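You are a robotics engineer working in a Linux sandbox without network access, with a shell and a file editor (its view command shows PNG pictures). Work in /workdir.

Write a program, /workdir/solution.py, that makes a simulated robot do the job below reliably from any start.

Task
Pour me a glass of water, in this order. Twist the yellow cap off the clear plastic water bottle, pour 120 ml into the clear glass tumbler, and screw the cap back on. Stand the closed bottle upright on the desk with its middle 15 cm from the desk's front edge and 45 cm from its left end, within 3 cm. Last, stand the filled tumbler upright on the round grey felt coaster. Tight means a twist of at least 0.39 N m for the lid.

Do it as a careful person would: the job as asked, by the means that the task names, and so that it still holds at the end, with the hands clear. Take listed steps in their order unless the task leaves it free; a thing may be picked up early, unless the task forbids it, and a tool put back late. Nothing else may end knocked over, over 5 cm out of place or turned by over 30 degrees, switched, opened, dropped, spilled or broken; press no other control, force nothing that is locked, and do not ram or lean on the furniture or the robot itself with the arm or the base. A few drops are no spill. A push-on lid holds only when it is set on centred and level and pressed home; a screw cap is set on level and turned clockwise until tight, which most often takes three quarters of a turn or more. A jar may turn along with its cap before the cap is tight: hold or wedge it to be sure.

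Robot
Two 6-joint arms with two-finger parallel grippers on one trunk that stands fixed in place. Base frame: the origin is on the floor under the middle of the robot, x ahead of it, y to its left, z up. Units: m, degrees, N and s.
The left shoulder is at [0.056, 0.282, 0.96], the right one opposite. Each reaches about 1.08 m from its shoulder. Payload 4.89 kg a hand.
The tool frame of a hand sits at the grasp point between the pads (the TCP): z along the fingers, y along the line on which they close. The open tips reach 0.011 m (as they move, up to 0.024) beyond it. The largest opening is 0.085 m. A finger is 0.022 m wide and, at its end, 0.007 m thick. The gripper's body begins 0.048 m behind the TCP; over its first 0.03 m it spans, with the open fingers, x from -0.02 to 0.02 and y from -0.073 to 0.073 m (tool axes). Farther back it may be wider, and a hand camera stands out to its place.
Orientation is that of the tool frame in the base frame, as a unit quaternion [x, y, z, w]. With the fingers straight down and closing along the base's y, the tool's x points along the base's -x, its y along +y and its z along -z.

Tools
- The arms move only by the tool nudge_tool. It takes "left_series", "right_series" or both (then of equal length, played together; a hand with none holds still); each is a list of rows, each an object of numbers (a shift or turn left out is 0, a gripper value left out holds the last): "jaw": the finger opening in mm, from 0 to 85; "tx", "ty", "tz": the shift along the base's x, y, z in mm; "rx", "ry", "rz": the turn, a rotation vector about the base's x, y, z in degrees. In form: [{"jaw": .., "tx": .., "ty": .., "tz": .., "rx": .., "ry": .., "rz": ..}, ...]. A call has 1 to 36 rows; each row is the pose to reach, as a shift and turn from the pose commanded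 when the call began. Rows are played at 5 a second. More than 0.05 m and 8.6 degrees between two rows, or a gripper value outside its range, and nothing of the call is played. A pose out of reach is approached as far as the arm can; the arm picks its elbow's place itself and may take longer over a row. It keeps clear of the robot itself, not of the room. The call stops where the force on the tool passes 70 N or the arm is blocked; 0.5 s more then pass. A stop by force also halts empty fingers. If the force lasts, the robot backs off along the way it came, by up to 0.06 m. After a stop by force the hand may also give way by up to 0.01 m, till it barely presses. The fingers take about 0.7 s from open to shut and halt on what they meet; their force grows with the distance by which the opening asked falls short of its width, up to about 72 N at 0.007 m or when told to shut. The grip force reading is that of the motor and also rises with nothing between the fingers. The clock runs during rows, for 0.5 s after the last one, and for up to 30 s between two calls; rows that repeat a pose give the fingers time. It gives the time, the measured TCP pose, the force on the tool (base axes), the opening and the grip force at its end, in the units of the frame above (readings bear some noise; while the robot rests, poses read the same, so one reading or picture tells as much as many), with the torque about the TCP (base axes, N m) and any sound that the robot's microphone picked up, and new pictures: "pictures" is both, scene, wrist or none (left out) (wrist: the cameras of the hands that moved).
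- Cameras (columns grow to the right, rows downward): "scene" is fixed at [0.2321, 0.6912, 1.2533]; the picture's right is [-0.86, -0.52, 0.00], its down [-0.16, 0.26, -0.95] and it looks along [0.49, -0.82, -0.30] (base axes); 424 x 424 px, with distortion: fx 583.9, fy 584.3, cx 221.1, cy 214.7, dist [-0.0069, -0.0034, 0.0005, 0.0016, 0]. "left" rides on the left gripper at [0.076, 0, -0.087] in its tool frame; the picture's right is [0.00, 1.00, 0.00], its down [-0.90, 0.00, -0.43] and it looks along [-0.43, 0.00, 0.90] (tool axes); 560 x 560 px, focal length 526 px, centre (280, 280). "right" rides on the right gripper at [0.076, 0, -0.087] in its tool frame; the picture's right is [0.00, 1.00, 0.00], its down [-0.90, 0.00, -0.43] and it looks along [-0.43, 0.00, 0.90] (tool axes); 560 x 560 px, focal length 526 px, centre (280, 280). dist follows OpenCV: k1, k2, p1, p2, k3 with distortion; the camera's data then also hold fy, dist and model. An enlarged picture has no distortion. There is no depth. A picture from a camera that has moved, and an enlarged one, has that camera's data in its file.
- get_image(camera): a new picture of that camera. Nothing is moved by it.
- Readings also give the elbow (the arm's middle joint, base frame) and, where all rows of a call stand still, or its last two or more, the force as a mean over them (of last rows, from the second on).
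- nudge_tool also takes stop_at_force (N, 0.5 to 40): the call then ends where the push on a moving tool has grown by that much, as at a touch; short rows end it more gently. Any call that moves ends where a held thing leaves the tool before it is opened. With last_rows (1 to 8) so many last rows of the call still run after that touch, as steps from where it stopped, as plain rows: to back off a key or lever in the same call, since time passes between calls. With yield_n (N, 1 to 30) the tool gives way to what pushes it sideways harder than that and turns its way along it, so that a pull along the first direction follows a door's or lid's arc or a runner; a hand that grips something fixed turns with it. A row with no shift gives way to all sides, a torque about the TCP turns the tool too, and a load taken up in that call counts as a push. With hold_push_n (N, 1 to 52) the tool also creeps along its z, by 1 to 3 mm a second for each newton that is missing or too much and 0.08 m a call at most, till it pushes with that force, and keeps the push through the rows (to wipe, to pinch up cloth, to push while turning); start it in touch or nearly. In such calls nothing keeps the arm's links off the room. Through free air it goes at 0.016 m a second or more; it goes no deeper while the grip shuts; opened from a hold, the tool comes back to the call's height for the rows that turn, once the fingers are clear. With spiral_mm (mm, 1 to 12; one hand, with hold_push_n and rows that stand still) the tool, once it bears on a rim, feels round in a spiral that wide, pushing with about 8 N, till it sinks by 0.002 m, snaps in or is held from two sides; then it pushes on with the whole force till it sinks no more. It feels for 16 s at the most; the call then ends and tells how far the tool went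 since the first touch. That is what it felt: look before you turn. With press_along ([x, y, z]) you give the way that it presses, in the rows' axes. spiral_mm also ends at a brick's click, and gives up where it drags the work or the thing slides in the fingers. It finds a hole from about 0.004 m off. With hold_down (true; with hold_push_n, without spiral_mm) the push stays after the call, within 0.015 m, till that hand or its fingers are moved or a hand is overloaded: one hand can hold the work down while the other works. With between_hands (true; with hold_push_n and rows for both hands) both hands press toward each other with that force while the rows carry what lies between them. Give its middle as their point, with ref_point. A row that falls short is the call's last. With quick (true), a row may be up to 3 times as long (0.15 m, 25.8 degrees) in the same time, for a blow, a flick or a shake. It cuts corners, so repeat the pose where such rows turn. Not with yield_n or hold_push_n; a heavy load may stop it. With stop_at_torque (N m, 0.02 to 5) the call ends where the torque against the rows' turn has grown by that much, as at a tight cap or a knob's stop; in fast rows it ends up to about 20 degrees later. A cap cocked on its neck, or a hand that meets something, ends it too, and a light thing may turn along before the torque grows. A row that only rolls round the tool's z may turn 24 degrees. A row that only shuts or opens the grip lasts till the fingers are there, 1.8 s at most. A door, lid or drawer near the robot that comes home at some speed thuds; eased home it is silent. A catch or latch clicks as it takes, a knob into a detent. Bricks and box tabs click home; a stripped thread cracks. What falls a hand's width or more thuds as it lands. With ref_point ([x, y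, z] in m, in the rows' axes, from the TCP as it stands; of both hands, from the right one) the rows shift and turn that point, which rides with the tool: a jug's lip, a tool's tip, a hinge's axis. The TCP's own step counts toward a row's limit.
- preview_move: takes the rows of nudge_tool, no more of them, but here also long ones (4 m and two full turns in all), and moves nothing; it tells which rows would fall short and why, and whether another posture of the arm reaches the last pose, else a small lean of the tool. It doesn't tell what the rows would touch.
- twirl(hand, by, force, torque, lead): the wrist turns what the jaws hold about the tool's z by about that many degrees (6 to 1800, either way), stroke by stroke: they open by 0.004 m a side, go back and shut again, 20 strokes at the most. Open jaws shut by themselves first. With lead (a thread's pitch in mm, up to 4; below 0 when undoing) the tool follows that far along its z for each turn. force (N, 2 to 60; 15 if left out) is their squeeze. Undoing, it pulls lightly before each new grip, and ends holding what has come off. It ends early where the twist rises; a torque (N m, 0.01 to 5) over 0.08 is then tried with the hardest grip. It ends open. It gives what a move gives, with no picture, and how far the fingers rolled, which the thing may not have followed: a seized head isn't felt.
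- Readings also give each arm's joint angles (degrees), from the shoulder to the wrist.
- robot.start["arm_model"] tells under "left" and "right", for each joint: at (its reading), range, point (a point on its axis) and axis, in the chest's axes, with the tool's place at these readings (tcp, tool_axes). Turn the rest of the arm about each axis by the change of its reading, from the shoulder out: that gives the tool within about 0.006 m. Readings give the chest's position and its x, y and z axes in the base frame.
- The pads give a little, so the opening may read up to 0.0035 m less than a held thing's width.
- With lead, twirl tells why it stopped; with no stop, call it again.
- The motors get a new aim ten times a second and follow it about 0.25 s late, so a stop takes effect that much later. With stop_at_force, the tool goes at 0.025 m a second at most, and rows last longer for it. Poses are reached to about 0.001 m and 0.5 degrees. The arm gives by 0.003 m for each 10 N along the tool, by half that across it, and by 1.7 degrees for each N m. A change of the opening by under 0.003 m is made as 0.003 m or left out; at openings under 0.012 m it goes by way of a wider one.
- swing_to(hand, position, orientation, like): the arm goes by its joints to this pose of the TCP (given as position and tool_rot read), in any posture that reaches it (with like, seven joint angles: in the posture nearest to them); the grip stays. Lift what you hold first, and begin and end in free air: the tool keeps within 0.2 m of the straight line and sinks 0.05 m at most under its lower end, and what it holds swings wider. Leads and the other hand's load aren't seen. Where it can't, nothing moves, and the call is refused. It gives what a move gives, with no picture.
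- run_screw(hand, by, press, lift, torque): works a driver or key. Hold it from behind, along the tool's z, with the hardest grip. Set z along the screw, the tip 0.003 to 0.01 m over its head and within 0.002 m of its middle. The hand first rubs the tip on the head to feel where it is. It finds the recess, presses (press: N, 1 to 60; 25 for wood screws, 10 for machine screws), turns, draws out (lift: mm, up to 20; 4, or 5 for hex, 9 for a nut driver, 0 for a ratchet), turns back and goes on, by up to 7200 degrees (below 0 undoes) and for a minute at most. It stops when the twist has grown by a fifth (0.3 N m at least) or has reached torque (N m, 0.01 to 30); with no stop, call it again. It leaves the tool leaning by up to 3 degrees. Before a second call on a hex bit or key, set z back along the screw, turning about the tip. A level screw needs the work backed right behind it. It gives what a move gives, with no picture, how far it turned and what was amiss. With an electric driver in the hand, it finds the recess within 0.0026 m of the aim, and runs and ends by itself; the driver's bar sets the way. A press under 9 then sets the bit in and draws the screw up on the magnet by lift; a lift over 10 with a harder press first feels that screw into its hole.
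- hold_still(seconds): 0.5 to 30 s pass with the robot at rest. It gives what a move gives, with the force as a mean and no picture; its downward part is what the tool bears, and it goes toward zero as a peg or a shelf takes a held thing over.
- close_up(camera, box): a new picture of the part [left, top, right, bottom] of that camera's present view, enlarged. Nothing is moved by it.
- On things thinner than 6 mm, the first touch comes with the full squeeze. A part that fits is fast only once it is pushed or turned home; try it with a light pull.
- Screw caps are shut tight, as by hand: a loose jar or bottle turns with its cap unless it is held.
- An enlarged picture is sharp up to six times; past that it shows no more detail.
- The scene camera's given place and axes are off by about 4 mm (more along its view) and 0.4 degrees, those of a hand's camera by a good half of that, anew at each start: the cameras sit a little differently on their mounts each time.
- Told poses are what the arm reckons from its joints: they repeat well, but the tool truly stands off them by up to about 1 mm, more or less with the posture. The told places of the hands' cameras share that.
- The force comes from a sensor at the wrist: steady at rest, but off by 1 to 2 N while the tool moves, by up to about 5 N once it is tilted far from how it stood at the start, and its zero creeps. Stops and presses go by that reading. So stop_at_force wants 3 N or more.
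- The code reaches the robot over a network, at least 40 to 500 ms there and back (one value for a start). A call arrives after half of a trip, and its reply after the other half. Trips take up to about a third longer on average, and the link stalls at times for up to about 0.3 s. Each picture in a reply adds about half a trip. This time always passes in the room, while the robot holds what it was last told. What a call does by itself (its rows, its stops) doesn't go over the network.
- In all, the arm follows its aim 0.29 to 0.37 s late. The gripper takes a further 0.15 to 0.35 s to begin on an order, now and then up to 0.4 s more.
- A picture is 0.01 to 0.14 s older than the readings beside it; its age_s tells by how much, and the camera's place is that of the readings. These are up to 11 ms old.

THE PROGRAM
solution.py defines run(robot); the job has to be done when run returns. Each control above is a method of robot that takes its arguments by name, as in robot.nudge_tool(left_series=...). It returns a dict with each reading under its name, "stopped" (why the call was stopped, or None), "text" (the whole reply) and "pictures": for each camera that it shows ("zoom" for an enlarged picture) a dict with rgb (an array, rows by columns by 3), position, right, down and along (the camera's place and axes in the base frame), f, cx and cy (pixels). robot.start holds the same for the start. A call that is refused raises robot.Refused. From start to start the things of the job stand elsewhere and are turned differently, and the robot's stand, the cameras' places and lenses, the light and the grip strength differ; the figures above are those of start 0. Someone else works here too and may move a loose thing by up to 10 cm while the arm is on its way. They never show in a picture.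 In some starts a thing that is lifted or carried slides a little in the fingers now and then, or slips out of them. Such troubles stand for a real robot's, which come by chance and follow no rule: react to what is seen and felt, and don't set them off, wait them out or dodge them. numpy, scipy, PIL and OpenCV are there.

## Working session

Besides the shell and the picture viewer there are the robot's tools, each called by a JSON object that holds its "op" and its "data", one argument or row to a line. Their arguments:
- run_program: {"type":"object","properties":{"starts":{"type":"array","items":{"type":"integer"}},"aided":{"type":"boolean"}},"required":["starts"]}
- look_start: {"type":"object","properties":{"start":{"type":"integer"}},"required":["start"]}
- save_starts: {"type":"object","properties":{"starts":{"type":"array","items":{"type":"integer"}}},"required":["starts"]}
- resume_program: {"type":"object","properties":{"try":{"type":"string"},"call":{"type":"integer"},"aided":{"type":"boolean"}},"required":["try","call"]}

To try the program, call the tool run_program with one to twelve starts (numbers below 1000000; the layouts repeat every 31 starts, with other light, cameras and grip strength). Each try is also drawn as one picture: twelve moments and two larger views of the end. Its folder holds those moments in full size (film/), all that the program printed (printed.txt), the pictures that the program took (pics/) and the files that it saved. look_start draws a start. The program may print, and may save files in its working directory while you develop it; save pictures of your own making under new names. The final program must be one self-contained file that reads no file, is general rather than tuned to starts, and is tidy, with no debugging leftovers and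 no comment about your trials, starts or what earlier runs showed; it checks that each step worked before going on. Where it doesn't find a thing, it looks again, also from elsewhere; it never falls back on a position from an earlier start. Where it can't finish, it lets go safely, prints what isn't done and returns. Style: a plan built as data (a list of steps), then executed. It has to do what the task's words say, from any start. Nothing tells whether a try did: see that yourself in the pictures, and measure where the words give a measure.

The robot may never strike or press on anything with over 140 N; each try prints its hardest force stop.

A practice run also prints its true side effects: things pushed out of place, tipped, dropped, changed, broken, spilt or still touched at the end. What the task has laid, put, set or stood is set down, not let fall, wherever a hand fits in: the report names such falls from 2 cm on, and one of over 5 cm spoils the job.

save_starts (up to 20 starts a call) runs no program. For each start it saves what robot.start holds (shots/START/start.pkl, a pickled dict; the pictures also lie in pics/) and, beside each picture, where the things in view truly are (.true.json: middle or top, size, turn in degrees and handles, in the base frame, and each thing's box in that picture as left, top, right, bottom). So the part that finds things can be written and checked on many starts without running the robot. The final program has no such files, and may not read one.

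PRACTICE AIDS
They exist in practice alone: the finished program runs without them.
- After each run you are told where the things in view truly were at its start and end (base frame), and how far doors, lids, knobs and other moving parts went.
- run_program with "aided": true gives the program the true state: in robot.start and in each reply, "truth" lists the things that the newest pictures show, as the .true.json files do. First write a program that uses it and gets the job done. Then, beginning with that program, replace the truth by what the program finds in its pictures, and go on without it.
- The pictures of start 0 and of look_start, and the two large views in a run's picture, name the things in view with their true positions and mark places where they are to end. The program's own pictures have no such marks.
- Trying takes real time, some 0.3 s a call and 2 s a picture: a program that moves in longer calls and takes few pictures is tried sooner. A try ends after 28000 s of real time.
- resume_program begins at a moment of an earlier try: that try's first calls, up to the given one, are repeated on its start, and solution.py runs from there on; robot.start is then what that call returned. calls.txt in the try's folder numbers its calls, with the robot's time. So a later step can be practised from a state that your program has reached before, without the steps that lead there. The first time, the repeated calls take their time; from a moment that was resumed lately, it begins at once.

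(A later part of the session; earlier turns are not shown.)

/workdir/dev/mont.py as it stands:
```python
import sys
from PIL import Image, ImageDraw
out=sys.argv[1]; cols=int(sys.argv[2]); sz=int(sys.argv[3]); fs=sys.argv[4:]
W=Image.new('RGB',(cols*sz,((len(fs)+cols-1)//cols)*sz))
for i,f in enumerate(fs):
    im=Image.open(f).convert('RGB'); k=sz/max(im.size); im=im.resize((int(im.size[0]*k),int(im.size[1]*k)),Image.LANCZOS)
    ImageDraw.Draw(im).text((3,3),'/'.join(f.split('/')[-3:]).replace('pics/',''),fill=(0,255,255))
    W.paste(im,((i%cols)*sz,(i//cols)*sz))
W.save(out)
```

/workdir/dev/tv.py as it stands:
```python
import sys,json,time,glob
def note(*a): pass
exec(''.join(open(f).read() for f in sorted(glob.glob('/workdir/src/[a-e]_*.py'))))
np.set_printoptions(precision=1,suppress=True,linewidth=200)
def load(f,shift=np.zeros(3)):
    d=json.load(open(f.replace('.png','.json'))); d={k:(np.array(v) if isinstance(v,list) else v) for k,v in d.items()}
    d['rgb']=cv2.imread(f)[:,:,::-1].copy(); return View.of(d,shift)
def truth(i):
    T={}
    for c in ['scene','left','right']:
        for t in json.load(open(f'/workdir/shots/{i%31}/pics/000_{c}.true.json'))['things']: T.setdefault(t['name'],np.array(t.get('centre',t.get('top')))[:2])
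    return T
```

```bash
cd /workdir; cat src/c_room.py src/d_arm.py
```

```text
# ---------------------------------------------------------------- finding room

def arm_balls(hand, poses, opening):
    """Balls that cover hand and forearm at each pose (middles, radii), and which poses the arm reaches.

    The left arm works with its wrist turned over, the right one as it starts."""
    poses, side = np.atleast_2d(poses), SIDES[hand]
    axes = axes_of(poses)
    z = axes[:, :, 2]
    wrist = poses[:, :3] - HAND_LENGTH * z - BASES[hand]
    plane = np.radians(arm_plane(hand, (wrist + BASES[hand]).T))
    out, normal = np.c_[np.cos(plane), np.sin(plane), 0 * plane], np.c_[-np.sin(plane), np.cos(plane), 0 * plane]
    link = side * np.cross(normal, z)
    bend = np.linalg.norm(link, axis=1)
    link /= bend[:, None]
    knuckle = wrist - WRIST_LINK * link + side * WRIST_ASIDE * normal
    span = np.linalg.norm(knuckle, axis=1)
    rise = np.arcsin(knuckle[:, 2] / span) + np.arccos(
        np.minimum((UPPER_ARM ** 2 + span ** 2 - FOREARM ** 2) / (2 * UPPER_ARM * span), 1.0))
    elbow = UPPER_ARM * (np.cos(rise)[:, None] * out + np.sin(rise)[:, None] * UP)
    unrolled = (np.cross(link, z) * axes[:, :, 1]).sum(1) > np.cos(np.radians(172))
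    half = opening / 2
    parts = np.array([(0, s * y, depth, r) for s in (1, -1) for y, depth, r in
                      ((half + 0.004, 0.004, 0.013), (half + 0.008, -0.022, 0.016), (half + 0.008, -0.055, 0.023))]
                     + [(0, 0, -0.09, 0.042), (0, 0, -0.135, 0.045), (0, 0, -0.185, 0.047), (0.076, 0, -0.1, 0.033)])
    joints = [wrist, wrist - WRIST_LINK * link] + [knuckle + k * (elbow - knuckle) for k in (0.0, 0.25, 0.5)]
    middles = np.concatenate([poses[:, None, :3] + parts[:, :3] @ axes.transpose(0, 2, 1),
                              BASES[hand] + np.stack(joints, 1)], 1)
    return middles, np.r_[parts[:, 3], [0.06] * 5], (span < REACH) & (span > 0.3) & (bend > 0.35) & unrolled


def arm_plane(hand, wrist):
    """The bearing of the upright plane in which the arm lies with its wrist at this place."""
    x, y = wrist[0] - BASES[hand][0], wrist[1] - BASES[hand][1]
    return np.degrees(np.arctan2(y, x) + SIDES[hand] * np.arcsin(WRIST_ASIDE / np.hypot(x, y)))


def arms_apart(left_poses, right_pose):
    left, left_radii, _ = arm_balls("left", left_poses, BOTTLE_GRIP.width)
    right, right_radii, _ = arm_balls("right", right_pose, CAP_WIDTH)
    return (np.linalg.norm(left[:, :, None] - right[0], axis=-1) - left_radii[:, None] - right_radii).min()


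def grip_pose(grip, place, heading):
    return np.r_[at(place, grip.height), heading, grip.dip, grip.roll]


def way_in(grip, place, heading):
    """The poses by which a hand comes to its grip, the grip's own last."""
    return [np.r_[at(place, height) - back * toward(heading), heading, dip, grip.roll]
            for back, height, dip in grip.approach] + [grip_pose(grip, place, heading)]


def cap_pose(place, height, roll, aside=0.0):
    """The right hand over the bottle; aside shifts it so that the neck comes under its camera."""
    pose = np.r_[at(place, height), arm_plane("right", place), 90.0, roll]
    pose[:3] -= aside * axes_of(pose)[:, 0]
    return pose


def pour_pose(place, heading, tilt, slid=0.0):
    """The left hand's pose that tilts the bottle's lip over a tumbler, clear of its rim and of the desk.

    slid is how far the neck has moved in the hand, in tool axes."""
    c, s = np.cos(np.radians(tilt)), np.sin(np.radians(tilt))
    height = 0.025 + max(GLASS_H, BOTTLE_H * c + (BOTTLE_R - LIP_R) * s)
    back = np.interp(tilt, (0, 30, 45, 55), (0.115, 0.06, 0.026, 0.012))
    pose = np.r_[at(place, height) + back * toward(heading + 90), heading, 0.0, tilt]
    pose[:3] -= axes_of(pose) @ np.add([BOTTLE_H - BOTTLE_GRIP.height, LIP_R, 0.0], slid)
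    return pose


def watch_pose(place, heading, roll):
    """The right hand's pose that shows tumbler and bottle neck beside the cap that it holds."""
    sight = axes_of([0, 0, 0, heading, 24, roll])
    axes = sight @ turn([0, 12, 0])
    angles = Rotation.from_matrix(axes).as_euler("ZYZ", degrees=True) - [0, 90, 180]
    return np.r_[at(place, 0.068) - 0.28 * sight[:, 2] - axes @ CAMERA_AT, angles[:2], angles[2] % 360]


def first_found(results):
    return next((result for result in results if result is not None), None)


class Desk:
    """Where the things stand, and the moves that there is room for."""

    def __init__(self, front, left_end):
        self.front, self.left_end = front, left_end
        self.goal = (front + FROM_FRONT, left_end - FROM_LEFT)
        self.area = (front + 0.01, front + 0.48, -0.62, left_end)
        self.places = {}

    def spots(self, near):
        """Places on the desk's clear front strip, off the coaster, nearest first."""
        spots = grid(self.front + np.arange(0.055, 0.2, 0.035), np.arange(-0.3, self.left_end - 0.09, 0.04))
        return sorted((tuple(spot) for spot in spots if self.bare(spot)), key=lambda spot: apart(spot, near))

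    def bare(self, place):
        return (0.045 < place[0] - self.front < CLEAR_DEPTH - 0.05
                and apart(place, self.places["coaster"]) > COASTER_R + GLASS_FOOT_R + 0.015)

    def ground(self, place):
        """The height over the desk at which a vessel stands at this place."""
        return COASTER_H if apart(place, self.places["coaster"]) < COASTER_R else 0.0

    def room(self, hand, poses, opening, *things):
        """The least gap between the arm and the desk or the given (thing, place); negative out of reach."""
        middles, radii, reached = arm_balls(hand, poses, opening)
        x, y, z = middles.transpose(2, 0, 1)
        clutter = np.interp(x - self.front, (CLEAR_DEPTH, CLEAR_DEPTH + 0.03, 0.45, 0.5), (0, 0.025, 0.025, 0.11))
        gaps = np.hypot(np.maximum(self.front - x, 0), np.maximum(z - DESK_Z - clutter, 0)) + 0.005
        for thing, place in things:
            radius, height = SIZES[thing]
            gaps = np.minimum(gaps, np.hypot(np.maximum(np.hypot(x - place[0], y - place[1]) - radius, 0),
                                             np.maximum(z - DESK_Z - height, 0)))
        return float((gaps - radii).min()) if reached.all() else -1.0

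    @lru_cache(maxsize=None)
    def heading_at(self, grip, place, other):
        """The heading from which a hand best takes or leaves a thing at this place, or None."""
        ahead = bearing(np.subtract(place, BASES[grip.hand][:2]))
        best, least = None, 0.008
        for offset in (0, -10, 10, -20, 20, -30, 30, -40, 40):
            room = min(self.room(grip.hand, dense(way_in(grip, place, ahead + offset), 0.03, 15), OPEN, other), 0.025)
            if room > least + 0.002:
                best, least = ahead + offset, room
            if least > 0.022:
                break
        return best

    def passable(self, grip, stops, other):
        """Whether a thing can be carried just over the desk through these (place, heading)."""
        poses = dense([raised(grip_pose(grip, *stop), LIFT) for stop in stops], 0.02, 8)
        gaps = np.linalg.norm(poses[:, :2] - other[1], axis=1) - BOTTLE_R - GLASS_TOP_R
        return gaps.min() > min(0.02, gaps[0] - 0.001) and self.room(grip.hand, poses, grip.width, other) > 0.008

    @lru_cache(maxsize=None)
    def route(self, grip, start, end, other, last_heading=None):
        """The (place, heading) stops by which a hand carries a thing past the other one, or None."""
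        first = start, self.heading_at(grip, start, other)
        if first[1] is None or apart(end, other[1]) < 0.095:
            return None
        last = end, self.heading_at(grip, end, other) if last_heading is None else last_heading
        if last[1] is None:
            return None
        if self.passable(grip, (first, last), other):
            return first, last
        for via in sorted(self.spots(start), key=lambda spot: apart(start, spot) + apart(spot, end))[:40]:
            middle = via, self.heading_at(grip, via, other) if apart(via, other[1]) > 0.095 else None
            if middle[1] is not None and self.passable(grip, (first, middle, last), other):
                return first, middle, last
        return None

    def carries(self, goals, grips):
        """The (grip, route) of each carry that takes the things to these (thing, place) in turn, or None."""
        places, carries = dict(self.places), []
        for thing, end in goals:
            if places[thing] == end:
                continue
            other = next((name, places[name]) for name in SIZES if name != thing)
            routes = ((grip, self.route(grip, places[thing], end, other)) for grip in grips if grip.thing == thing)
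            carries.append(next(((grip, route) for grip, route in routes if route), None))
            if carries[-1] is None:
                return None
            places[thing] = end
        return carries

    def carries_after_clearing(self, goals, grips, movable):
        """As carries, but if need be one of the movable things is first stood somewhere else."""
        firsts = [[]] + [[(thing, spot)] for thing in movable for spot in self.spots(self.places[thing])[::2]
                         if apart(spot, self.goal) > 0.06]
        return first_found(self.carries(first + goals, grips) for first in firsts)

    @lru_cache(maxsize=None)
    def pour_setup(self, place, coaster):
        """The left hand's heading and the right hand's pose for a pour at this place, or None."""
        for heading in (-20, -10, -30, 0):
            tilting = np.array([pour_pose(place, heading, tilt) for tilt in range(0, 113, 8)])
            if (place[0] + 0.25 * toward(heading + 90)[0] > self.front + CLEAR_DEPTH
                    or self.room("left", tilting, BOTTLE_GRIP.width, ("tumbler", place)) < 0.006):
                continue
            for sight in (heading + 70, heading + 55, heading + 85):
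                for roll in (270, 90):
                    watch = watch_pose(place, sight, roll)
                    if (apart(at(place) + 0.07 * toward(sight), coaster) > 0.09
                            and self.room("right", [raised(watch, 0.15), watch], CAP_WIDTH) > 0.03
                            and arms_apart(tilting, watch) > 0.05):
                        return heading, watch
        return None

    def route_to_pour(self, station, place):
        heading = self.pour_setup(place, self.places["coaster"])[0]
        beside = tuple(pour_pose(place, heading, 0.0)[:2])
        return self.route(BOTTLE_GRIP, station, beside, ("tumbler", place), heading)

    @lru_cache(maxsize=None)
    def cap_reachable(self, place):
        poses = [cap_pose(place, TRAVEL, roll, 0.04) for roll in (90, 270)]
        return self.room("right", poses, OPEN) > 0

    def good_for_pour(self, place):
        """Whether the tumbler can be filled here and then be taken past the finished bottle."""
        coaster = self.places["coaster"]
        return bool(self.bare(place) and apart(place, self.goal) > 0.115 and self.pour_setup(place, coaster)
                    and self.route(GLASS_GRIP, place, coaster, ("bottle", self.goal)))

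    def good_station(self, station, place):
        """Whether the bottle can be opened and shut here with the tumbler at place."""
        return bool(self.bare(station) and apart(station, self.goal) > 0.055 and apart(station, place) > 0.115
                    and station[1] > place[1] + 0.05 and self.cap_reachable(station)
                    and self.route_to_pour(station, place)
                    and self.route(BOTTLE_GRIP, station, self.goal, ("tumbler", place)))

    def layouts(self):
        """Good places for the tumbler and the bottle, the present ones first, each in both orders."""
        bottle, tumbler = self.places["bottle"], self.places["tumbler"]
        for place in filter(self.good_for_pour, [tumbler] + self.spots(np.add(self.goal, (0.0, -0.18)))):
            stations = [bottle] + self.spots(at(place) + 0.13 * toward(100))
            for station in islice((spot for spot in stations if self.good_station(spot, place)), 2):
                yield [("tumbler", place), ("bottle", station)]
                yield [("bottle", station), ("tumbler", place)]

    def arrangement(self, grips):
        """The carries after which the bottle can be opened and the tumbler filled, or None."""
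        return first_found(chain(
            (self.carries(goals, grips) for goals in islice(self.layouts(), 60)),
            (self.carries_after_clearing(goals, grips, SIZES) for goals in islice(self.layouts(), 12))))


# ---------------------------------------------------------------- the arms

class Arm:
    """An arm with its hand and its camera."""

    def __init__(self, robot, hand, readings):
        self.robot, self.hand, self.readings = robot, hand, readings
        self.angles = np.array(RESTS[hand][3:], float)
        self.camera_shift = np.zeros(3)

    def __getitem__(self, reading):
        return np.array(self.readings[f"{self.hand}_{reading}"])

    @property
    def pose(self):
        return np.r_[self["position"], self.angles]

    @property
    def axes(self):
        return Rotation.from_quat(self["tool_rot"]).as_matrix()

    def call(self, control, **arguments):
        try:
            reply = getattr(self.robot, control)(**arguments)
        except self.robot.Refused as refusal:
            raise Failed(f"the robot refused a call: {refusal}") from None
        self.readings.update(reply)
        return reply

    def play(self, rows, **options):
        """Play rows; gives why they were stopped, or None."""
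        return self.call("nudge_tool", **{f"{self.hand}_series": rows}, **options)["stopped"]

    def follow(self, path, step, swing, settle=True, **options):
        """Go along a path of poses; gives why the arm was stopped, or None."""
        poses = dense([self.pose, *path], step, swing)[1:]
        if swing > 8:
            poses = np.vstack([self.pose, poses])
        if settle:
            poses = np.vstack([poses, poses[-1]])
        size = min(36, int(165 / swing))
        for part in np.array_split(poses, -(-len(poses) // size)):
            passed = dense([self.pose, *part], 1.0, 1.0)
            rows = np.c_[1000 * (part[:, :3] - self["position"]), turn_between(self.axes, axes_of(part))]
            stopped = self.play([dict(zip(("tx", "ty", "tz", "rx", "ry", "rz"), row)) for row in rows.tolist()], **options)
            if stopped or np.linalg.norm(turn_between(self.axes, axes_of(part[-1]))) > 3:
                self.angles = passed[np.linalg.norm(turn_between(self.axes, axes_of(passed)), axis=1).argmin(), 3:]
                return stopped or "it fell short"
            self.angles = part[-1, 3:]
        return None

    def move(self, *path, step=0.04, swing=7.0, **options):
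        """Go along a path through free air."""
        stopped = self.follow(path, step, swing, **options)
        if stopped or np.linalg.norm(self["position"] - path[-1][:3]) > 0.008:
            raise Failed(f"the {self.hand} arm did not get to its aim: {stopped or 'it fell short'}")

    def feel(self, pose, force, step=0.004):
        """Go to a pose, but stop at a touch; tells whether it was stopped."""
        return bool(self.follow([pose], step, 4.0, settle=False, stop_at_force=force))

    def roll(self, to):
        """Roll the hand in free air."""
        self.move(np.r_[self.pose[:5], to], swing=20.0)

    def swing(self, pose):
        self.call("swing_to", hand=self.hand, position=list(pose[:3]), like=list(POSTURES[self.hand]),
                  orientation=Rotation.from_matrix(axes_of(pose)).as_quat().tolist())
        self.angles = np.array(pose[3:], float)

    def jaw(self, opening):
        self.play([{"jaw": round(1000 * opening, 1)}] * 2)

    def grips(self, width):
        return -0.004 < self["width"] - width < 0.003

    def wait(self, seconds):
        self.call("hold_still", seconds=seconds)

    def rise(self):
        """Go straight up to the height at which the hand clears all things."""
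        if self.pose[2] < DESK_Z + TRAVEL - 0.005:
            self.move(np.r_[at(self.pose, TRAVEL), self.angles])

    def look(self):
        return View.of(self.call("get_image", camera=self.hand)["pictures"][self.hand], self.camera_shift)

    def look_closely(self, box):
        """An enlarged view, and the time at which it was taken."""
        picture = self.call("close_up", camera=self.hand, box=box)["pictures"]["zoom"]
        return View.of(picture, self.camera_shift), self.readings["time"] - picture["age_s"]


class Pouring:
    """The left hand tips the bottle over the tumbler while the right one watches neck and water."""

    FIRST_TILT, LAST_TILT = 56.0, 112.0
    RIPPLE_ML, SHORT_ML = 6.0, 3.5

    def __init__(self, left, right, place, heading, poured):
        self.left, self.right, self.place, self.heading = left, right, place, heading
        self.box = right.look().box(at(place, 0.088), 0.102)
        view = right.look_closely(self.box)[0]
        self.gauge = Gauge(view, glass_foot(view, place), empty=not poured)
        note("foot", self.gauge.foot)
        self.poured = poured
        self.slid = np.zeros(3)

    def tip(self, tilt, swing):
        now = self.left.pose[5]
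        tilts = np.linspace(now, tilt, int(abs(tilt - now) / (swing - 0.1)) + 2)[1:]
        self.left.move(*[pour_pose(self.place, self.heading, value, self.slid) for value in tilts],
                       swing=swing, settle=False)

    def watch(self):
        """Read the water's level and follow the neck if it has moved; gives the volume and its time."""
        view, time = self.right.look_closely(self.box)
        if not self.left.grips(BOTTLE_GRIP.width):
            raise Failed("the bottle is no longer in the hand")
        if not self.gauge.in_place(view):
            raise Failed("the tumbler is no longer in its place")
        off = neck_slide(view, self.left["position"] + self.left.axes @ self.slid, self.left.axes)
        note("lip", off, self.slid)
        if off is not None and np.linalg.norm(off) > 0.007:
            self.slid = self.slid + np.clip(off, -0.015, 0.015)
        self.poured = self.gauge.read(view) or self.poured
        return self.poured, time

    def trickle(self, tilt):
        """Tilt on, no faster than the water rises, until the measure is about full; gives the last tilt."""
        levels, times = [], []
        while tilt < self.LAST_TILT:
            self.tip(tilt, 3.0)
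            level, time = self.watch()
            levels, times = levels[-2:] + [level], times[-2:] + [time]
            flow = (level - levels[0]) / max(time - times[0], 1.0)
            missing = POUR_ML + self.RIPPLE_ML - level
            note("pour", tilt, level, flow, time)
            if missing < 1.3 * np.clip(flow, 2.0, 15.0):
                return tilt
            wanted = np.clip(missing / 7, 2.5, 7.0)
            if not level:
                tilt += 3.0 if tilt < 68 else 1.5
            elif flow < wanted:
                tilt += 0.085 * wanted + 0.1
        raise Failed("no more water comes out of the bottle")

    def fill(self):
        """Pour, let the water come to rest, and add to it until the measure is full; ends upright."""
        tilt = self.FIRST_TILT
        try:
            self.left.move(pour_pose(self.place, self.heading, 0.0))
            self.tip(tilt, 4.0)
            self.watch()
            for _ in range(5):
                tilt = self.trickle(tilt) - 1.0
                self.tip(tilt - 15, 7.0)
                self.left.wait(2.0)
                self.watch()
                note("calm", self.poured)
                if self.poured > POUR_ML - self.SHORT_ML:
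                    return
            raise Failed("the measure did not get full")
        finally:
            self.tip(min(self.left.pose[5], self.FIRST_TILT), 7.0)
            self.tip(0.0, 4.0)
```

```bash
cd /workdir; cat src/e_job.py; cat dev/build.sh dev/trace.py dev/calib.py dev/sum.sh
```

```text
# ---------------------------------------------------------------- the job

class Job:
    """The steps of the job and what is known while they run."""

    def __init__(self, robot):
        readings = dict(robot.start)
        self.arms = {hand: Arm(robot, hand, readings) for hand in BASES}
        self.left, self.right = self.arms["left"], self.arms["right"]
        self.desk = None
        self.held = None
        self.aloft = False
        self.exits = {hand: [] for hand in BASES}
        self.cap = ON_BOTTLE
        self.poured = 0.0

    # -- looking

    def views_from(self, lookouts):
        views = {}
        for hand, poses in lookouts.items():
            self.rest(hand)
            for pose in poses:
                self.arms[hand].move(pose)
                views.setdefault(hand, []).append(self.arms[hand].look())
            self.rest(hand)
        return views

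    def find(self, thing, views, reach=None):
        """Look for a thing in these views, within reach of where it was; notes its place if found."""
        area, places = self.desk.area, self.desk.places
        x, y = last = places.get(thing, (0.0, 0.0))
        if reach:
            area = (x - reach, x + reach, y - reach, y + reach)
        if thing == "bottle":
            place = find_bottle(views, area, self.cap == ON_BOTTLE)
        elif thing == "coaster":
            place = find_coaster(views, area)
        else:
            place = find_glass(views, area, places["bottle"], self.desk.ground(last), last)
        note("found", thing, place)
        if place is not None:
            places[thing] = tuple(place)
        return place is not None

    def still_there(self, thing, arm):
        """Look at a thing; if it has been moved, find where it comes to rest and give False."""
        places = self.desk.places
        for look in range(6):
            last = places[thing]
            if not self.find(thing, [arm.look()], 0.12):
                self.search(thing)
                break
            if apart(places[thing], last) < (0.003 if look else 0.015):
                if not look:
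                    return True
                break
            arm.wait(1.0)
        print(f"The {thing} stands elsewhere; planning anew.")
        return False

    def survey(self):
        for hand, arm in self.arms.items():
            arm.jaw(OPEN)
            arm.swing(RESTS[hand])
        views = []
        for lookouts in LOOKOUTS:
            for hand, own in self.views_from(lookouts).items():
                shift = camera_shift(own)
                views += [view.shifted(shift - self.arms[hand].camera_shift) for view in own]
                self.arms[hand].camera_shift = shift
                note("shift", hand, shift)
            edges = find_desk(views)
            note("desk", edges)
            self.desk = Desk(*edges) if edges else None
            if self.desk and all(self.find(thing, views) for thing in THINGS):
                return
        self.desk = None
        raise Failed("the desk, the bottle, the coaster or the tumbler was not found")

    def search(self, *things):
        """Look over the whole desk again for things that may not be where they were."""
        self.let_go()
        views = []
        for lookouts in LOOKOUTS:
            views += chain(*self.views_from(lookouts).values())
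            if all(self.find(thing, views) for thing in things):
                return
        raise Failed(f"the {' or the '.join(things)} was not found")

    # -- carrying

    def back_off(self, hand):
        """Draw a hand that has let go back to where it sees the thing whole."""
        path, self.exits[hand] = self.exits[hand][:2], self.exits[hand][2:]
        if path:
            self.arms[hand].move(*path, step=0.03)

    def rest(self, hand):
        """Bring a hand that holds no vessel up and out of the way."""
        arm = self.arms[hand]
        path, self.exits[hand] = self.exits[hand], []
        if path:
            arm.move(*path, step=0.03)
        if np.linalg.norm(arm.pose[:3] - RESTS[hand][:3]) > 0.01:
            arm.rise()
            arm.move(RESTS[hand])

    def fetch(self, grip, heading):
        """Take hold of a thing, looking at it on the way; False if it is not where it was."""
        if self.held == grip:
            return True
        self.let_go()
        for hand in BASES:
            if hand != grip.hand or self.exits[hand]:
                self.rest(hand)
        arm, places = self.arms[grip.hand], self.desk.places
        arm.rise()
        for stage in range(len(grip.approach)):
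            pose = way_in(grip, places[grip.thing], heading)[stage]
            arm.move(pose)
            self.exits[grip.hand].insert(0, pose)
            if not self.still_there(grip.thing, arm):
                return False
        *_, before, pose = way_in(grip, places[grip.thing], heading)
        if np.linalg.norm((arm.pose - before)[:3]) > 0.0015:
            arm.move(before)
        self.exits[grip.hand][0] = before
        if arm.feel(raised(pose, self.desk.ground(places[grip.thing])), 6.0, 0.005):
            raise Failed(f"the hand met something on its way to the {grip.thing}")
        arm.jaw(grip.width - SQUEEZE)
        if not arm.grips(grip.width):
            arm.jaw(OPEN)
            raise Failed(f"the {grip.thing} was not between the fingers")
        self.held, self.exits[grip.hand] = grip, []
        return True

    def check_hold(self):
        """Follow the held thing's place, and notice if it has left the hand."""
        grip, arm = self.held, self.arms[self.held.hand]
        self.desk.places[grip.thing] = tuple(arm.pose[:2])
        if not arm.grips(grip.width):
            self.aloft = False
            self.let_go()
            raise Failed(f"the {grip.thing} slipped out of the hand")

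    def convey(self, route):
        """Carry the held thing along a route, just over the desk."""
        grip, arm = self.held, self.arms[self.held.hand]
        stops = [(arm.pose[:2], arm.pose[3]), *route[1:]]
        lift = arm.pose[2] - DESK_Z - grip.height + (0.0 if self.aloft else LIFT)
        self.aloft = True
        try:
            arm.move(*[raised(grip_pose(grip, *stop), lift) for stop in stops], step=0.018, swing=4.0)
        finally:
            self.check_hold()

    def set_down(self):
        """Lower the held thing until it stands; a touch that comes early has to be felt twice."""
        grip, arm = self.held, self.arms[self.held.hand]
        pose = raised(grip_pose(grip, arm.pose[:2], arm.pose[3]), self.desk.ground(arm.pose))
        touched = pose[2]
        for _ in range(4):
            stopped = arm.feel(raised(pose, -0.012), 3.0, 0.003)
            if not stopped or arm.pose[2] < pose[2] + 0.001 or abs(arm.pose[2] - touched) < 0.001:
                break
            touched = arm.pose[2]
        note("set down", arm.pose[2] - pose[2])
        self.aloft = False
        self.check_hold()

    def let_go(self):
        """Stand the held vessel on the desk and open the hand; rest takes the hand away."""
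        if self.held and self.aloft:
            self.set_down()
        if self.held:
            grip, arm, self.held = self.held, self.arms[self.held.hand], None
            arm.jaw(OPEN)
            self.exits[grip.hand] = way_in(grip, arm.pose[:2], arm.pose[3])[-2::-1]

    def carry_out(self, plan):
        """Do the first carry that plan(grips) gives, again and again, until it gives no more."""
        for _ in range(8):
            carries = plan([grip for grip in GRIPS if grip.hand == "left" or self.cap != IN_HAND])
            note("plan", carries)
            if carries is None:
                raise Failed("there is no room to move the things")
            if not carries:
                return
            grip, route = carries[0]
            if self.fetch(grip, route[0][1]):
                self.convey(route)
                self.set_down()
                self.desk.places[grip.thing] = route[-1][0]
        raise Failed("the things did not stay where they were put")

    def hold_bottle(self):
        """Have the bottle standing in the left hand where it can be opened, and the tumbler beside it."""
        places = self.desk.places
        for _ in range(4):
            self.carry_out(self.desk.arrangement)
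            station = places["bottle"]
            if self.fetch(BOTTLE_GRIP, self.desk.heading_at(BOTTLE_GRIP, station, ("tumbler", places["tumbler"]))):
                places["bottle"] = station
                return
        raise Failed("the bottle could not be taken")

    def stand(self, thing, goal, within):
        """Stand a thing at the place that goal() gives, let go and see that it is there."""
        for _ in range(4):
            self.carry_out(lambda grips: self.desk.carries_after_clearing([(thing, goal())], grips, ["tumbler"]))
            hand = self.held.hand if self.held else "right"
            self.let_go()
            self.back_off(hand)
            view = self.arms[hand].look()
            things = ("coaster", thing) if thing == "tumbler" else (thing,)
            if not all(self.find(name, [view], 0.12) for name in things):
                self.search(*things)
            self.rest(hand)
            if apart(self.desk.places[thing], goal()) < within:
                return
        raise Failed(f"the {thing} does not stand at its place")

    # -- the cap

    def steady_bottle(self):
        """Hold the bottle flat on its foot: the grip is eased for a moment and taken anew."""
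        self.hold_bottle()
        self.left.jaw(OPEN)
        pose = grip_pose(BOTTLE_GRIP, self.left.pose[:2], self.left.pose[3])
        if abs(self.left.pose[2] - pose[2]) > 0.0015:
            self.left.feel(pose, 6.0)
        self.left.jaw(BOTTLE_GRIP.width - SQUEEZE)
        station = self.desk.places["bottle"]
        self.check_hold()
        self.desk.places["bottle"] = station

    def find_neck(self, rolls):
        """The place of the neck from two opposite views, in which the camera's errors cancel."""
        station, found = self.left.pose[:2], []
        self.right.rise()
        self.right.move(cap_pose(station, TRAVEL, rolls[0], 0.04))
        area = (station[0] - 0.03, station[0] + 0.03, station[1] - 0.03, station[1] + 0.03)
        for roll in rolls:
            self.right.roll(roll)
            self.right.move(cap_pose(station, 0.285, roll, 0.04))
            found.append(find_bottle([self.right.look()], area, self.cap == ON_BOTTLE))
        note("neck", found)
        if any(place is None for place in found) or apart(*found) > 0.01:
            raise Failed("the bottle's neck was not found")
        return np.mean(found, 0)

    def check_cap(self):
        """How far the cap has slid into the right hand; notices if it has left the hand."""
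        if not self.right.grips(CAP_WIDTH):
            self.cap = DROPPED
            raise Failed("the cap slipped out of the hand")
        slid = cap_slide(self.right.look().in_tool(self.right.camera_shift))
        note("cap slid", slid)
        return slid or 0.0

    def take_cap(self, neck, height, roll):
        """Grip the cap anew, with the hand at this height and roll."""
        self.right.jaw(CAP_WIDTH + 0.018)
        self.right.move(cap_pose(neck, self.right.pose[2] - DESK_Z, self.right.pose[5]))
        self.right.roll(roll)
        if self.right.feel(cap_pose(neck, height, roll), 6.0, 0.005):
            raise Failed("the fingers met something beside the cap")
        self.right.jaw(CAP_WIDTH - SQUEEZE)
        if not self.right.grips(CAP_WIDTH):
            raise Failed("the cap was not between the fingers")

    def turn_cap(self, to, swing, **options):
        """Roll the hand that holds the cap, following the thread; tells whether it was stopped."""
        pose = self.right.pose
        aim = raised(np.r_[pose[:5], to], -THREAD_PITCH * (to - pose[5]) / 360)
        return bool(self.right.follow([aim], 0.01, swing, settle=False, **options))

    def cap_lifts(self):
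        """Pull lightly at the cap; it is either lifted off or left where its thread holds it."""
        pose = self.right.pose
        held_back = self.right.feel(raised(pose, 0.016), 6.0, 0.003)
        if held_back:
            self.right.feel(pose, 6.0, 0.003)
        self.cap = ON_BOTTLE if held_back else IN_HAND
        return not held_back

    def open_bottle(self):
        if self.cap != ON_BOTTLE:
            return
        self.steady_bottle()
        self.right.jaw(OPEN)
        neck = self.find_neck((90, 270))
        self.right.move(cap_pose(neck, 0.26, 270))
        height = CAP_GRIP_H
        for _ in range(4):
            self.take_cap(neck, height, LAST_ROLL)
            self.turn_cap(LAST_ROLL - 30, 5.0)
            self.turn_cap(FIRST_ROLL, 18.0)
            if self.cap_lifts():
                self.right.rise()
                self.check_cap()
                return
            height = CAP_SEAT_H
        raise Failed("the cap did not come off")

    def seat_cap(self, neck, feel_round):
        """Set the held cap over the neck; where it bears on the rim, feel round until it sinks."""
        self.right.roll(FIRST_ROLL)
        self.right.move(cap_pose(neck, CAP_SEAT_H + 0.025, FIRST_ROLL))
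        seat = CAP_SEAT_H - self.check_cap()
        for _ in range(3):
            self.right.feel(cap_pose(neck, seat - 0.005, FIRST_ROLL), 5.0, 0.003)
            if self.right.pose[2] - DESK_Z < seat + 0.009:
                break
        note("touch", self.right.pose[2] - DESK_Z - seat)
        if feel_round or self.right.pose[2] - DESK_Z > seat + 0.003:
            self.right.play([{}] * 5, hold_push_n=8, spiral_mm=5)
            note("seat", self.right.pose[2] - DESK_Z - seat, self.right.pose[:2] - neck)

    def screw_stroke(self):
        """Turn the cap on as far as the wrist goes, the last degrees by feel; tells whether it is tight."""
        self.right.wait(0.5)
        slack = self.right["moment"][2]
        while self.right.pose[5] < LAST_ROLL - 24 and self.turn_cap(LAST_ROLL - 18, 7.0, stop_at_torque=0.2, hold_push_n=5):
            twists = [0.0]
            while len(twists) <= 6 and twists[-1] < TIGHT_NM + 0.16:
                self.turn_cap(self.right.pose[5] + 3, 3.0)
                twists.append(self.right["moment"][2] - slack)
            note("tight", self.right.pose[5], twists, self.right.pose[2] - DESK_Z)
            if twists[-1] >= TIGHT_NM + 0.16 or min(twists[-3:]) > TIGHT_NM + 0.04:
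                return True
        return False

    def close_bottle(self):
        self.open_bottle()
        if self.cap == DROPPED:
            raise Failed("the cap is not in the hand")
        self.steady_bottle()
        neck = self.find_neck((270, 90))
        for attempt in range(3):
            self.seat_cap(neck, feel_round=attempt > 0)
            tight = self.screw_stroke()
            if tight or not self.cap_lifts():
                break
        else:
            raise Failed("the cap did not catch the thread")
        self.cap = ON_BOTTLE
        if tight and self.right.pose[5] - FIRST_ROLL < 150:
            raise Failed("the cap jammed early and may sit cocked")
        for _ in range(3):
            if not tight:
                self.take_cap(self.right.pose[:2], CAP_GRIP_H, FIRST_ROLL)
                tight = self.screw_stroke()
        if not tight:
            raise Failed("the cap did not get tight")
        self.right.jaw(OPEN)
        self.rest("right")

    def lay_cap_down(self):
        """Lay the held cap on a free spot of the desk."""
        places = self.desk.places
        spot = next(spot for spot in self.desk.spots(RESTS["right"]) if self.desk.cap_reachable(spot)
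                    and min(apart(spot, places[thing]) for thing in SIZES) > 0.15)
        self.right.rise()
        self.right.move(cap_pose(spot, TRAVEL, 180), cap_pose(spot, 0.05, 180))
        self.right.feel(cap_pose(spot, 0.015, 180), 4.0, 0.003)
        self.right.jaw(CAP_WIDTH + 0.018)
        self.cap = DROPPED
        self.rest("right")

    # -- pouring

    def pour(self):
        places = self.desk.places
        for _ in range(4):
            self.hold_bottle()
            station, planned = places["bottle"], places["tumbler"]
            heading, watch = self.desk.pour_setup(planned, places["coaster"])
            self.right.move(np.r_[at(watch, TRAVEL), watch[3:]])
            self.right.move(watch)
            if self.still_there("tumbler", self.right):
                break
            self.rest("right")
        else:
            raise Failed("the tumbler did not stay in its place")
        seen, places["tumbler"] = places["tumbler"], planned
        route = self.desk.route_to_pour(station, planned)
        pouring = Pouring(self.left, self.right, seen, heading, self.poured)
        self.convey(route)
        try:
            pouring.fill()
        finally:
            self.poured = pouring.poured
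            self.check_hold()
        print(f"The tumbler holds {self.poured:.0f} ml.")
        self.convey(route[::-1])
        self.set_down()
        places["bottle"] = station

    # -- serving

    def put_bottle(self):
        self.stand("bottle", lambda: self.desk.goal, 0.014)

    def serve(self):
        places = self.desk.places
        self.right.move(np.r_[at(places["coaster"], TRAVEL) - 0.12 * toward(10), 10, 80, 180])
        self.still_there("coaster", self.right)
        self.stand("tumbler", lambda: places["coaster"], 0.01)

    # -- mishaps

    def clear_hands(self):
        """Stand down what is held and take both hands out of the way; the cap stays in the hand."""
        if self.cap != IN_HAND and not (self.held and self.held.hand == "right"):
            self.right.jaw(OPEN)
            self.rest("right")
        self.let_go()
        for hand in BASES:
            self.rest(hand)

    def take_stock(self):
        """After a mishap, see anew where the things are."""
        self.clear_hands()
        if self.desk:
            self.search(*THINGS)

    def give_up(self):
        self.clear_hands()
        if self.cap == IN_HAND:
            self.lay_cap_down()


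Step = namedtuple("Step", "name action")
PLAN = [
    Step("find the things", Job.survey),
    Step("twist the cap off", Job.open_bottle),
    Step("pour the water", Job.pour),
    Step("screw the cap back on", Job.close_bottle),
    Step("stand the bottle at its place", Job.put_bottle),
    Step("stand the tumbler on the coaster", Job.serve),
]
LOOK_AGAIN = Step("see where the things are", Job.take_stock)
GIVE_UP = Step("put everything down", Job.give_up)


def attempt(job, step):
    try:
        step.action(job)
    except Failed as failure:
        print(f"Could not {step.name}: {failure}.")
        return False
    return True


def run(robot):
    job = Job(robot)
    for index, step in enumerate(PLAN):
        if not (attempt(job, step) or any(attempt(job, LOOK_AGAIN) and attempt(job, step) for _ in range(3))):
            attempt(job, GIVE_UP)
            print("Not done: " + "; ".join(left.name for left in PLAN[index:]) + ".")
            return
    print("Done.")
#!/bin/bash
cd /workdir
if [ "$1" = final ]; then cat src/[a-e]_*.py | grep -v '^ *note(' > solution.py
else cat src/[a-e]_*.py dev/trace.py $1 > solution.py; fi
python3 -m pyflakes solution.py 2>/dev/null; python3 -c "import ast;ast.parse(open('/workdir/solution.py').read())"; wc -l solution.py


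# ---- development tracing
import time as _time
_T = open("trace.txt", "w", buffering=1)
np.set_printoptions(precision=4, suppress=True, linewidth=250, legacy="1.25")
def _f(v):
    if isinstance(v, Grip): return v.hand[0] + ":" + v.thing
    if isinstance(v, (float, np.floating)): return f"{v:.4f}"
    if isinstance(v, (list, tuple, np.ndarray)) and np.ndim(np.array(v, object)) > 0: return "(" + " ".join(_f(x) for x in v) + ")"
    return str(v)
def note(*a):
    try: _T.write("   # " + " ".join(_f(x) for x in a) + "\n")
    except Exception: _T.write("   # " + str(a) + "\n")
class _Proxy:
    def __init__(s, r): s.r = r; s.start = r.start; s.Refused = r.Refused; s.n = 0; s.truth = {}; s.t0 = _time.time()
    def __getattr__(s, name):
        def f(**kw):
            try: r = getattr(s.r, name)(**kw)
            except s.Refused as e:
                _T.write(f"REFUSED {name} {e}\n"); raise
            s.n += 1
            hs = [h for h in BASES if h + "_series" in kw or kw.get("hand") == h]
            o = {k: v for k, v in kw.items() if not k.endswith("_series") and k not in ("like", "orientation", "position", "hand")}
            line = f"{s.n} t={r.get('time')} [{_time.time()-s.t0:.0f}] {name[:5]} {o or ''}"
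            for h in hs:
                rows = kw.get(h + "_series", [{}])
                line += f" {h[0]} n={len(rows)} {rows[-1].get('jaw','')} p={r[h+'_position']} j6={r[h+'_joint angles'][-1]} w={r[h+'_width']} F={r[h+'_contact_force']} M={r[h+'_moment']}"
            if name == "hold_still": line += f" L{r.get('left_mean force')} R{r.get('right_mean force')}"
            if r.get("stopped"): line += " STOP " + r["stopped"][:130]
            extra = [l for l in r["text"].split("\n") if any(w in l for w in ("sound", "heard", "thud", "click", "crack"))]
            _T.write(line + (" X " + str(extra) if extra else "") + "\n")
            for t in r.get("truth") or []:
                if t["name"] in ("water bottle", "lid", "tumbler", "grey felt coaster") and (r.get("pictures")):
                    v = f"{t.get('centre')} tilt {t.get('tilt')} yaw {t.get('yaw')} z {t.get('foot_top_z')}"
                    if s.truth.get(t["name"]) != v: s.truth[t["name"]] = v; _T.write(f"      T {t['name']} {v}\n")
            return r
        return f
_run = run
_print = print
def print(*a):
    _print(*a); _T.write("PRINT " + " ".join(map(str, a)) + "\n")
def run(robot):
    _run(_Proxy(robot))


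def _calib(job):
    L, R, P = job.left, job.right, job.desk.places
    job.lay_cap_down()
    station, place = P["bottle"], P["tumbler"]
    heading, watch = job.desk.pour_setup(place, P["coaster"])
    route = job.desk.route_to_pour(station, place)
    R.jaw(OPEN)
    for pose in way_in(GLASS_GRIP, place, 25)[:3]:
        R.move(pose); job.find("tumbler", [R.look()], 0.03)
    place = P["tumbler"]
    R.feel(grip_pose(GLASS_GRIP, place, 25), 6.0, 0.005)
    R.jaw(GLASS_GRIP.width - SQUEEZE)
    R.move(raised(R.pose, 0.005))
    job.convey(route)
    L.move(pour_pose(place, heading, 0.0))
    def tip(tilt, swing):
        now = L.pose[5]
        L.move(*[raised(pour_pose(place, heading, v), 0.004) for v in np.linspace(now, tilt, int(abs(tilt - now) / (swing - 0.1)) + 2)[1:]], swing=swing, settle=False)
    def weigh(t):
        L.wait(t); w = -R["mean force"][2]; note("rw", L.readings["time"], L.pose[5], w); return w
    weigh(3); tip(60, 4.0); weigh(3); weigh(3); w0 = weigh(3)
    tilt, last = 68, 0
    while tilt < 100:
        tip(tilt, 3.0); w = weigh(0.5) - w0
        if w > 1.1: break
        tilt += 1.5 if w < 0.1 else 0.7 if w - last < 0.12 else 0
        last = w
    tip(60, 7.0); weigh(2); w = weigh(3) - w0; weigh(3); weigh(3); weigh(3)
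    print("weighed", w / 9.81e-3)
    tip(0, 4.0); job.convey(route[::-1]); job.set_down()
    R.feel(raised(R.pose, -0.008), 3.0, 0.003); R.jaw(OPEN)
    R.move(*way_in(GLASS_GRIP, place, 25)[-2::-1]); job.rest("right")
    R.move(np.r_[at(watch, TRAVEL), watch[3:]]); R.move(watch)
    job.find("tumbler", [R.look()], 0.03)
    p = Pouring(L, R, P["tumbler"], heading, 1.0)
    print("gauge", p.gauge.read(R.look_closely(p.box)[0]))
PLAN[2:] = [Step("calib", _calib)]
#!/bin/bash
# summary of tries
for d in "$@"; do echo "== $d"; t=$d/trace.txt
grep -E "# weight" $t | awk '{printf "%s ",$3} END{if(NR)print "weights"}'
grep -E "# (pour|calm)" $t | awk '/pour/{if($4>0||p)printf "%.1f:%.0f ",$3,$4; if($4>0)p=1} /calm/{printf "[%.1f] ",$3} END{print ""}'
grep -E "# (touch|seat|turned|more|set down|cap|lip|tight)" $t | sed 's/^ *# //' | cut -c1-150| tr '\n' ';'; echo
grep -E "^PRINT|REFUSED| X \[" $t | cut -c1-200
done
```

```bash
cd /workdir; for s in 0 6 8; do echo == $s; grep -E "# (rw|level|foot)|PRINT" runs/013_start$s/trace.txt | sed 's/^ *# //' | tr '\n' ';'; echo; ls runs/013_start$s/pics | tail -6; done; cat dev/lv.py
```

```text
== 0
rw 118.1000 0.0000 4.6500;rw 125.5000 60.0000 4.5900;rw 129.1000 60.0000 4.6100;rw 132.7000 60.0000 4.6200;rw 135.1000 68.0000 4.6200;rw 137.1000 69.5000 4.5900;rw 139.0000 71.0000 4.5900;rw 141.0000 72.5000 4.5600;rw 143.0000 74.0000 4.5500;rw 145.0000 75.5000 4.6500;rw 146.9000 77.0000 4.7700;rw 148.9000 77.7000 4.8300;rw 150.9000 78.4000 4.9200;rw 152.9000 79.1000 5.0000;rw 154.8000 79.8000 5.0700;rw 156.8000 80.5000 5.1500;rw 158.8000 81.2000 5.2100;rw 160.8000 81.9000 5.3800;rw 162.7000 81.9000 5.4600;rw 164.7000 82.6000 5.5400;rw 166.7000 83.3000 5.6100;rw 168.7000 84.0000 5.7000;rw 170.6000 84.7000 5.7900;rw 174.8000 60.0000 5.8600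;rw 178.4000 60.0000 5.8400;rw 182.0000 60.0000 5.8400;rw 185.6000 60.0000 5.8200;rw 189.2000 60.0000 5.7800;PRINT weighed 124.36289500509682;foot (0.8356 -0.0454 0.7519);level 0.0956;PRINT gauge 158.15229305633287;PRINT Done.;
155_right.json
155_right.png
156_zoom.json
156_zoom.png
157_zoom.json
157_zoom.png
== 6
rw 120.7000 0.0000 2.0500;rw 128.3000 60.0000 2.0100;rw 132.0000 60.0000 2.0500;rw 135.6000 60.0000 2.0500;rw 138.1000 68.0000 2.0500;rw 140.2000 69.5000 2.0500;rw 142.2000 71.0000 2.0100;rw 144.3000 72.5000 2.0200;rw 146.4000 74.0000 1.9900;rw 148.5000 75.5000 2.0100;rw 150.6000 77.0000 2.0200;rw 152.7000 78.5000 2.0000;rw 154.8000 80.0000 2.0000;rw 156.9000 81.5000 2.0200;rw 159.0000 83.0000 2.2100;rw 161.0000 83.0000 2.3600;rw 163.1000 83.0000 2.4100;rw 165.2000 83.7000 2.5200;rw 167.3000 84.4000 2.6000;rw 169.4000 85.1000 2.7400;rw 171.5000 85.1000 2.8700;rw 173.6000 85.1000 2.8900;rw 175.6000 85.8000 2.9400;rw 177.7000 86.5000 3.0600;rw 179.8000 86.5000 3.1500;rw 181.9000 87.2000 3.2000;rw 186.1000 60.0000 3.2500;rw 189.7000 60.0000 3.2500;rw 193.3000 60.0000 3.2000;rw 196.9000 60.0000 3.2200;rw 200.6000 60.0000 3.2300;PRINT weighed 122.32415902140676;foot (0.7867 -0.0704 0.7526);level 0.1462;PRINT gauge 134.96518988946323;PRINT Done.;
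162_right.json
162_right.png
163_zoom.json
163_zoom.png
164_zoom.json
164_zoom.png
== 8
rw 126.1000 0.0000 1.8600;rw 133.8000 60.0000 1.8800;rw 137.4000 60.0000 1.8700;rw 141.1000 60.0000 1.8400;rw 143.7000 68.0000 1.8800;rw 145.9000 69.5000 1.8500;rw 148.1000 71.0000 1.8700;rw 150.2000 72.5000 1.8800;rw 152.4000 74.0000 1.8500;rw 154.6000 75.5000 1.8600;rw 156.8000 77.0000 1.8500;rw 158.9000 78.5000 1.8600;rw 161.1000 80.0000 1.8500;rw 163.3000 81.5000 1.9300;rw 165.5000 83.0000 2.0300;rw 167.7000 83.7000 2.2400;rw 169.9000 83.7000 2.3800;rw 172.0000 83.7000 2.4500;rw 174.3000 84.4000 2.5600;rw 176.5000 85.1000 2.6400;rw 178.7000 85.8000 2.7800;rw 180.9000 85.8000 2.8600;rw 183.0000 86.5000 2.9700;rw 187.3000 60.0000 2.9500;rw 191.0000 60.0000 2.9500;rw 194.7000 60.0000 2.9400;rw 198.3000 60.0000 2.9500;rw 202.0000 60.0000 2.9400;PRINT weighed 113.14984709480125;foot (0.8309 -0.1468 0.7513);level 0.1326;PRINT gauge 123.44998410523692;PRINT Done.;
156_right.json
156_right.png
157_zoom.json
157_zoom.png
158_zoom.json
158_zoom.png
from tv import *
import re
def pourset(run):
    tr=open(f'/workdir/runs/{run}/trace.txt').read()
    vec=lambda s:np.array([float(x) for x in s.split()])
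    shift=vec(re.findall(r'# shift right \((.*?)\)',tr)[-1]); foot=vec(re.findall(r'# foot \((.*?)\)',tr)[0])
    fs=sorted(glob.glob(f'/workdir/runs/{run}/pics/*_zoom.png'))
    return [load(f,shift) for f in fs],foot,fs
H=np.arange(-0.005,0.055,0.0002)
def wall(v,foot,far,span=55,dr=0):
    b=bearing(foot-v.position)+(0 if far else 180)
    return foot+(GLASS_FLOOR_R+dr+GLASS_FLARE*H)[:,None,None]*circle(60,b-span,b+span)[0]+(GLASS_FLOOR+H)[:,None,None]*UP
if __name__=='__main__':
    rows=[]
    for run in sys.argv[1:]:
        V,foot,fs=pourset(run); print(run,foot*1000,len(V))
        strips=[]
        for far in (1,0):
            P=wall(V[0],foot,far,55,-0.0015*far)
            U=[v.read(v.brightness(0.8),v.project(P)) for v in V]
            D=np.array([np.median(u-U[1],1) for u in U[7:]]); D-=np.median(D[:,-25:],1)[:,None]*far
            im=np.clip(60+D.T[::-1]*450,0,255).astype(np.uint8)
            im=cv2.resize(im,(im.shape[1]*22,450),interpolation=cv2.INTER_NEAREST)
            im=cv2.copyMakeBorder(im,0,4,0,max(0,900-im.shape[1]),cv2.BORDER_CONSTANT,value=0)[:,:900]
            im=cv2.cvtColor(im,cv2.COLOR_GRAY2BGR)
            for ml in (0,40,80,120,160):
                h=np.interp(ml,Gauge.volume(H),H); y=int(450-(h+0.005)/0.06*450); im[y,::6]=(0,0,255)
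            strips.append(im)
        rows.append(np.hstack(strips))
    cv2.imwrite('/workdir/pics/m1.png',np.vstack(rows))
```

```bash
cd /workdir; python3 dev/mont.py pics/m1.png 3 560 runs/013_start0/pics/157_zoom.png runs/013_start6/pics/164_zoom.png runs/013_start8/pics/158_zoom.png
```

```text
(no output)
```

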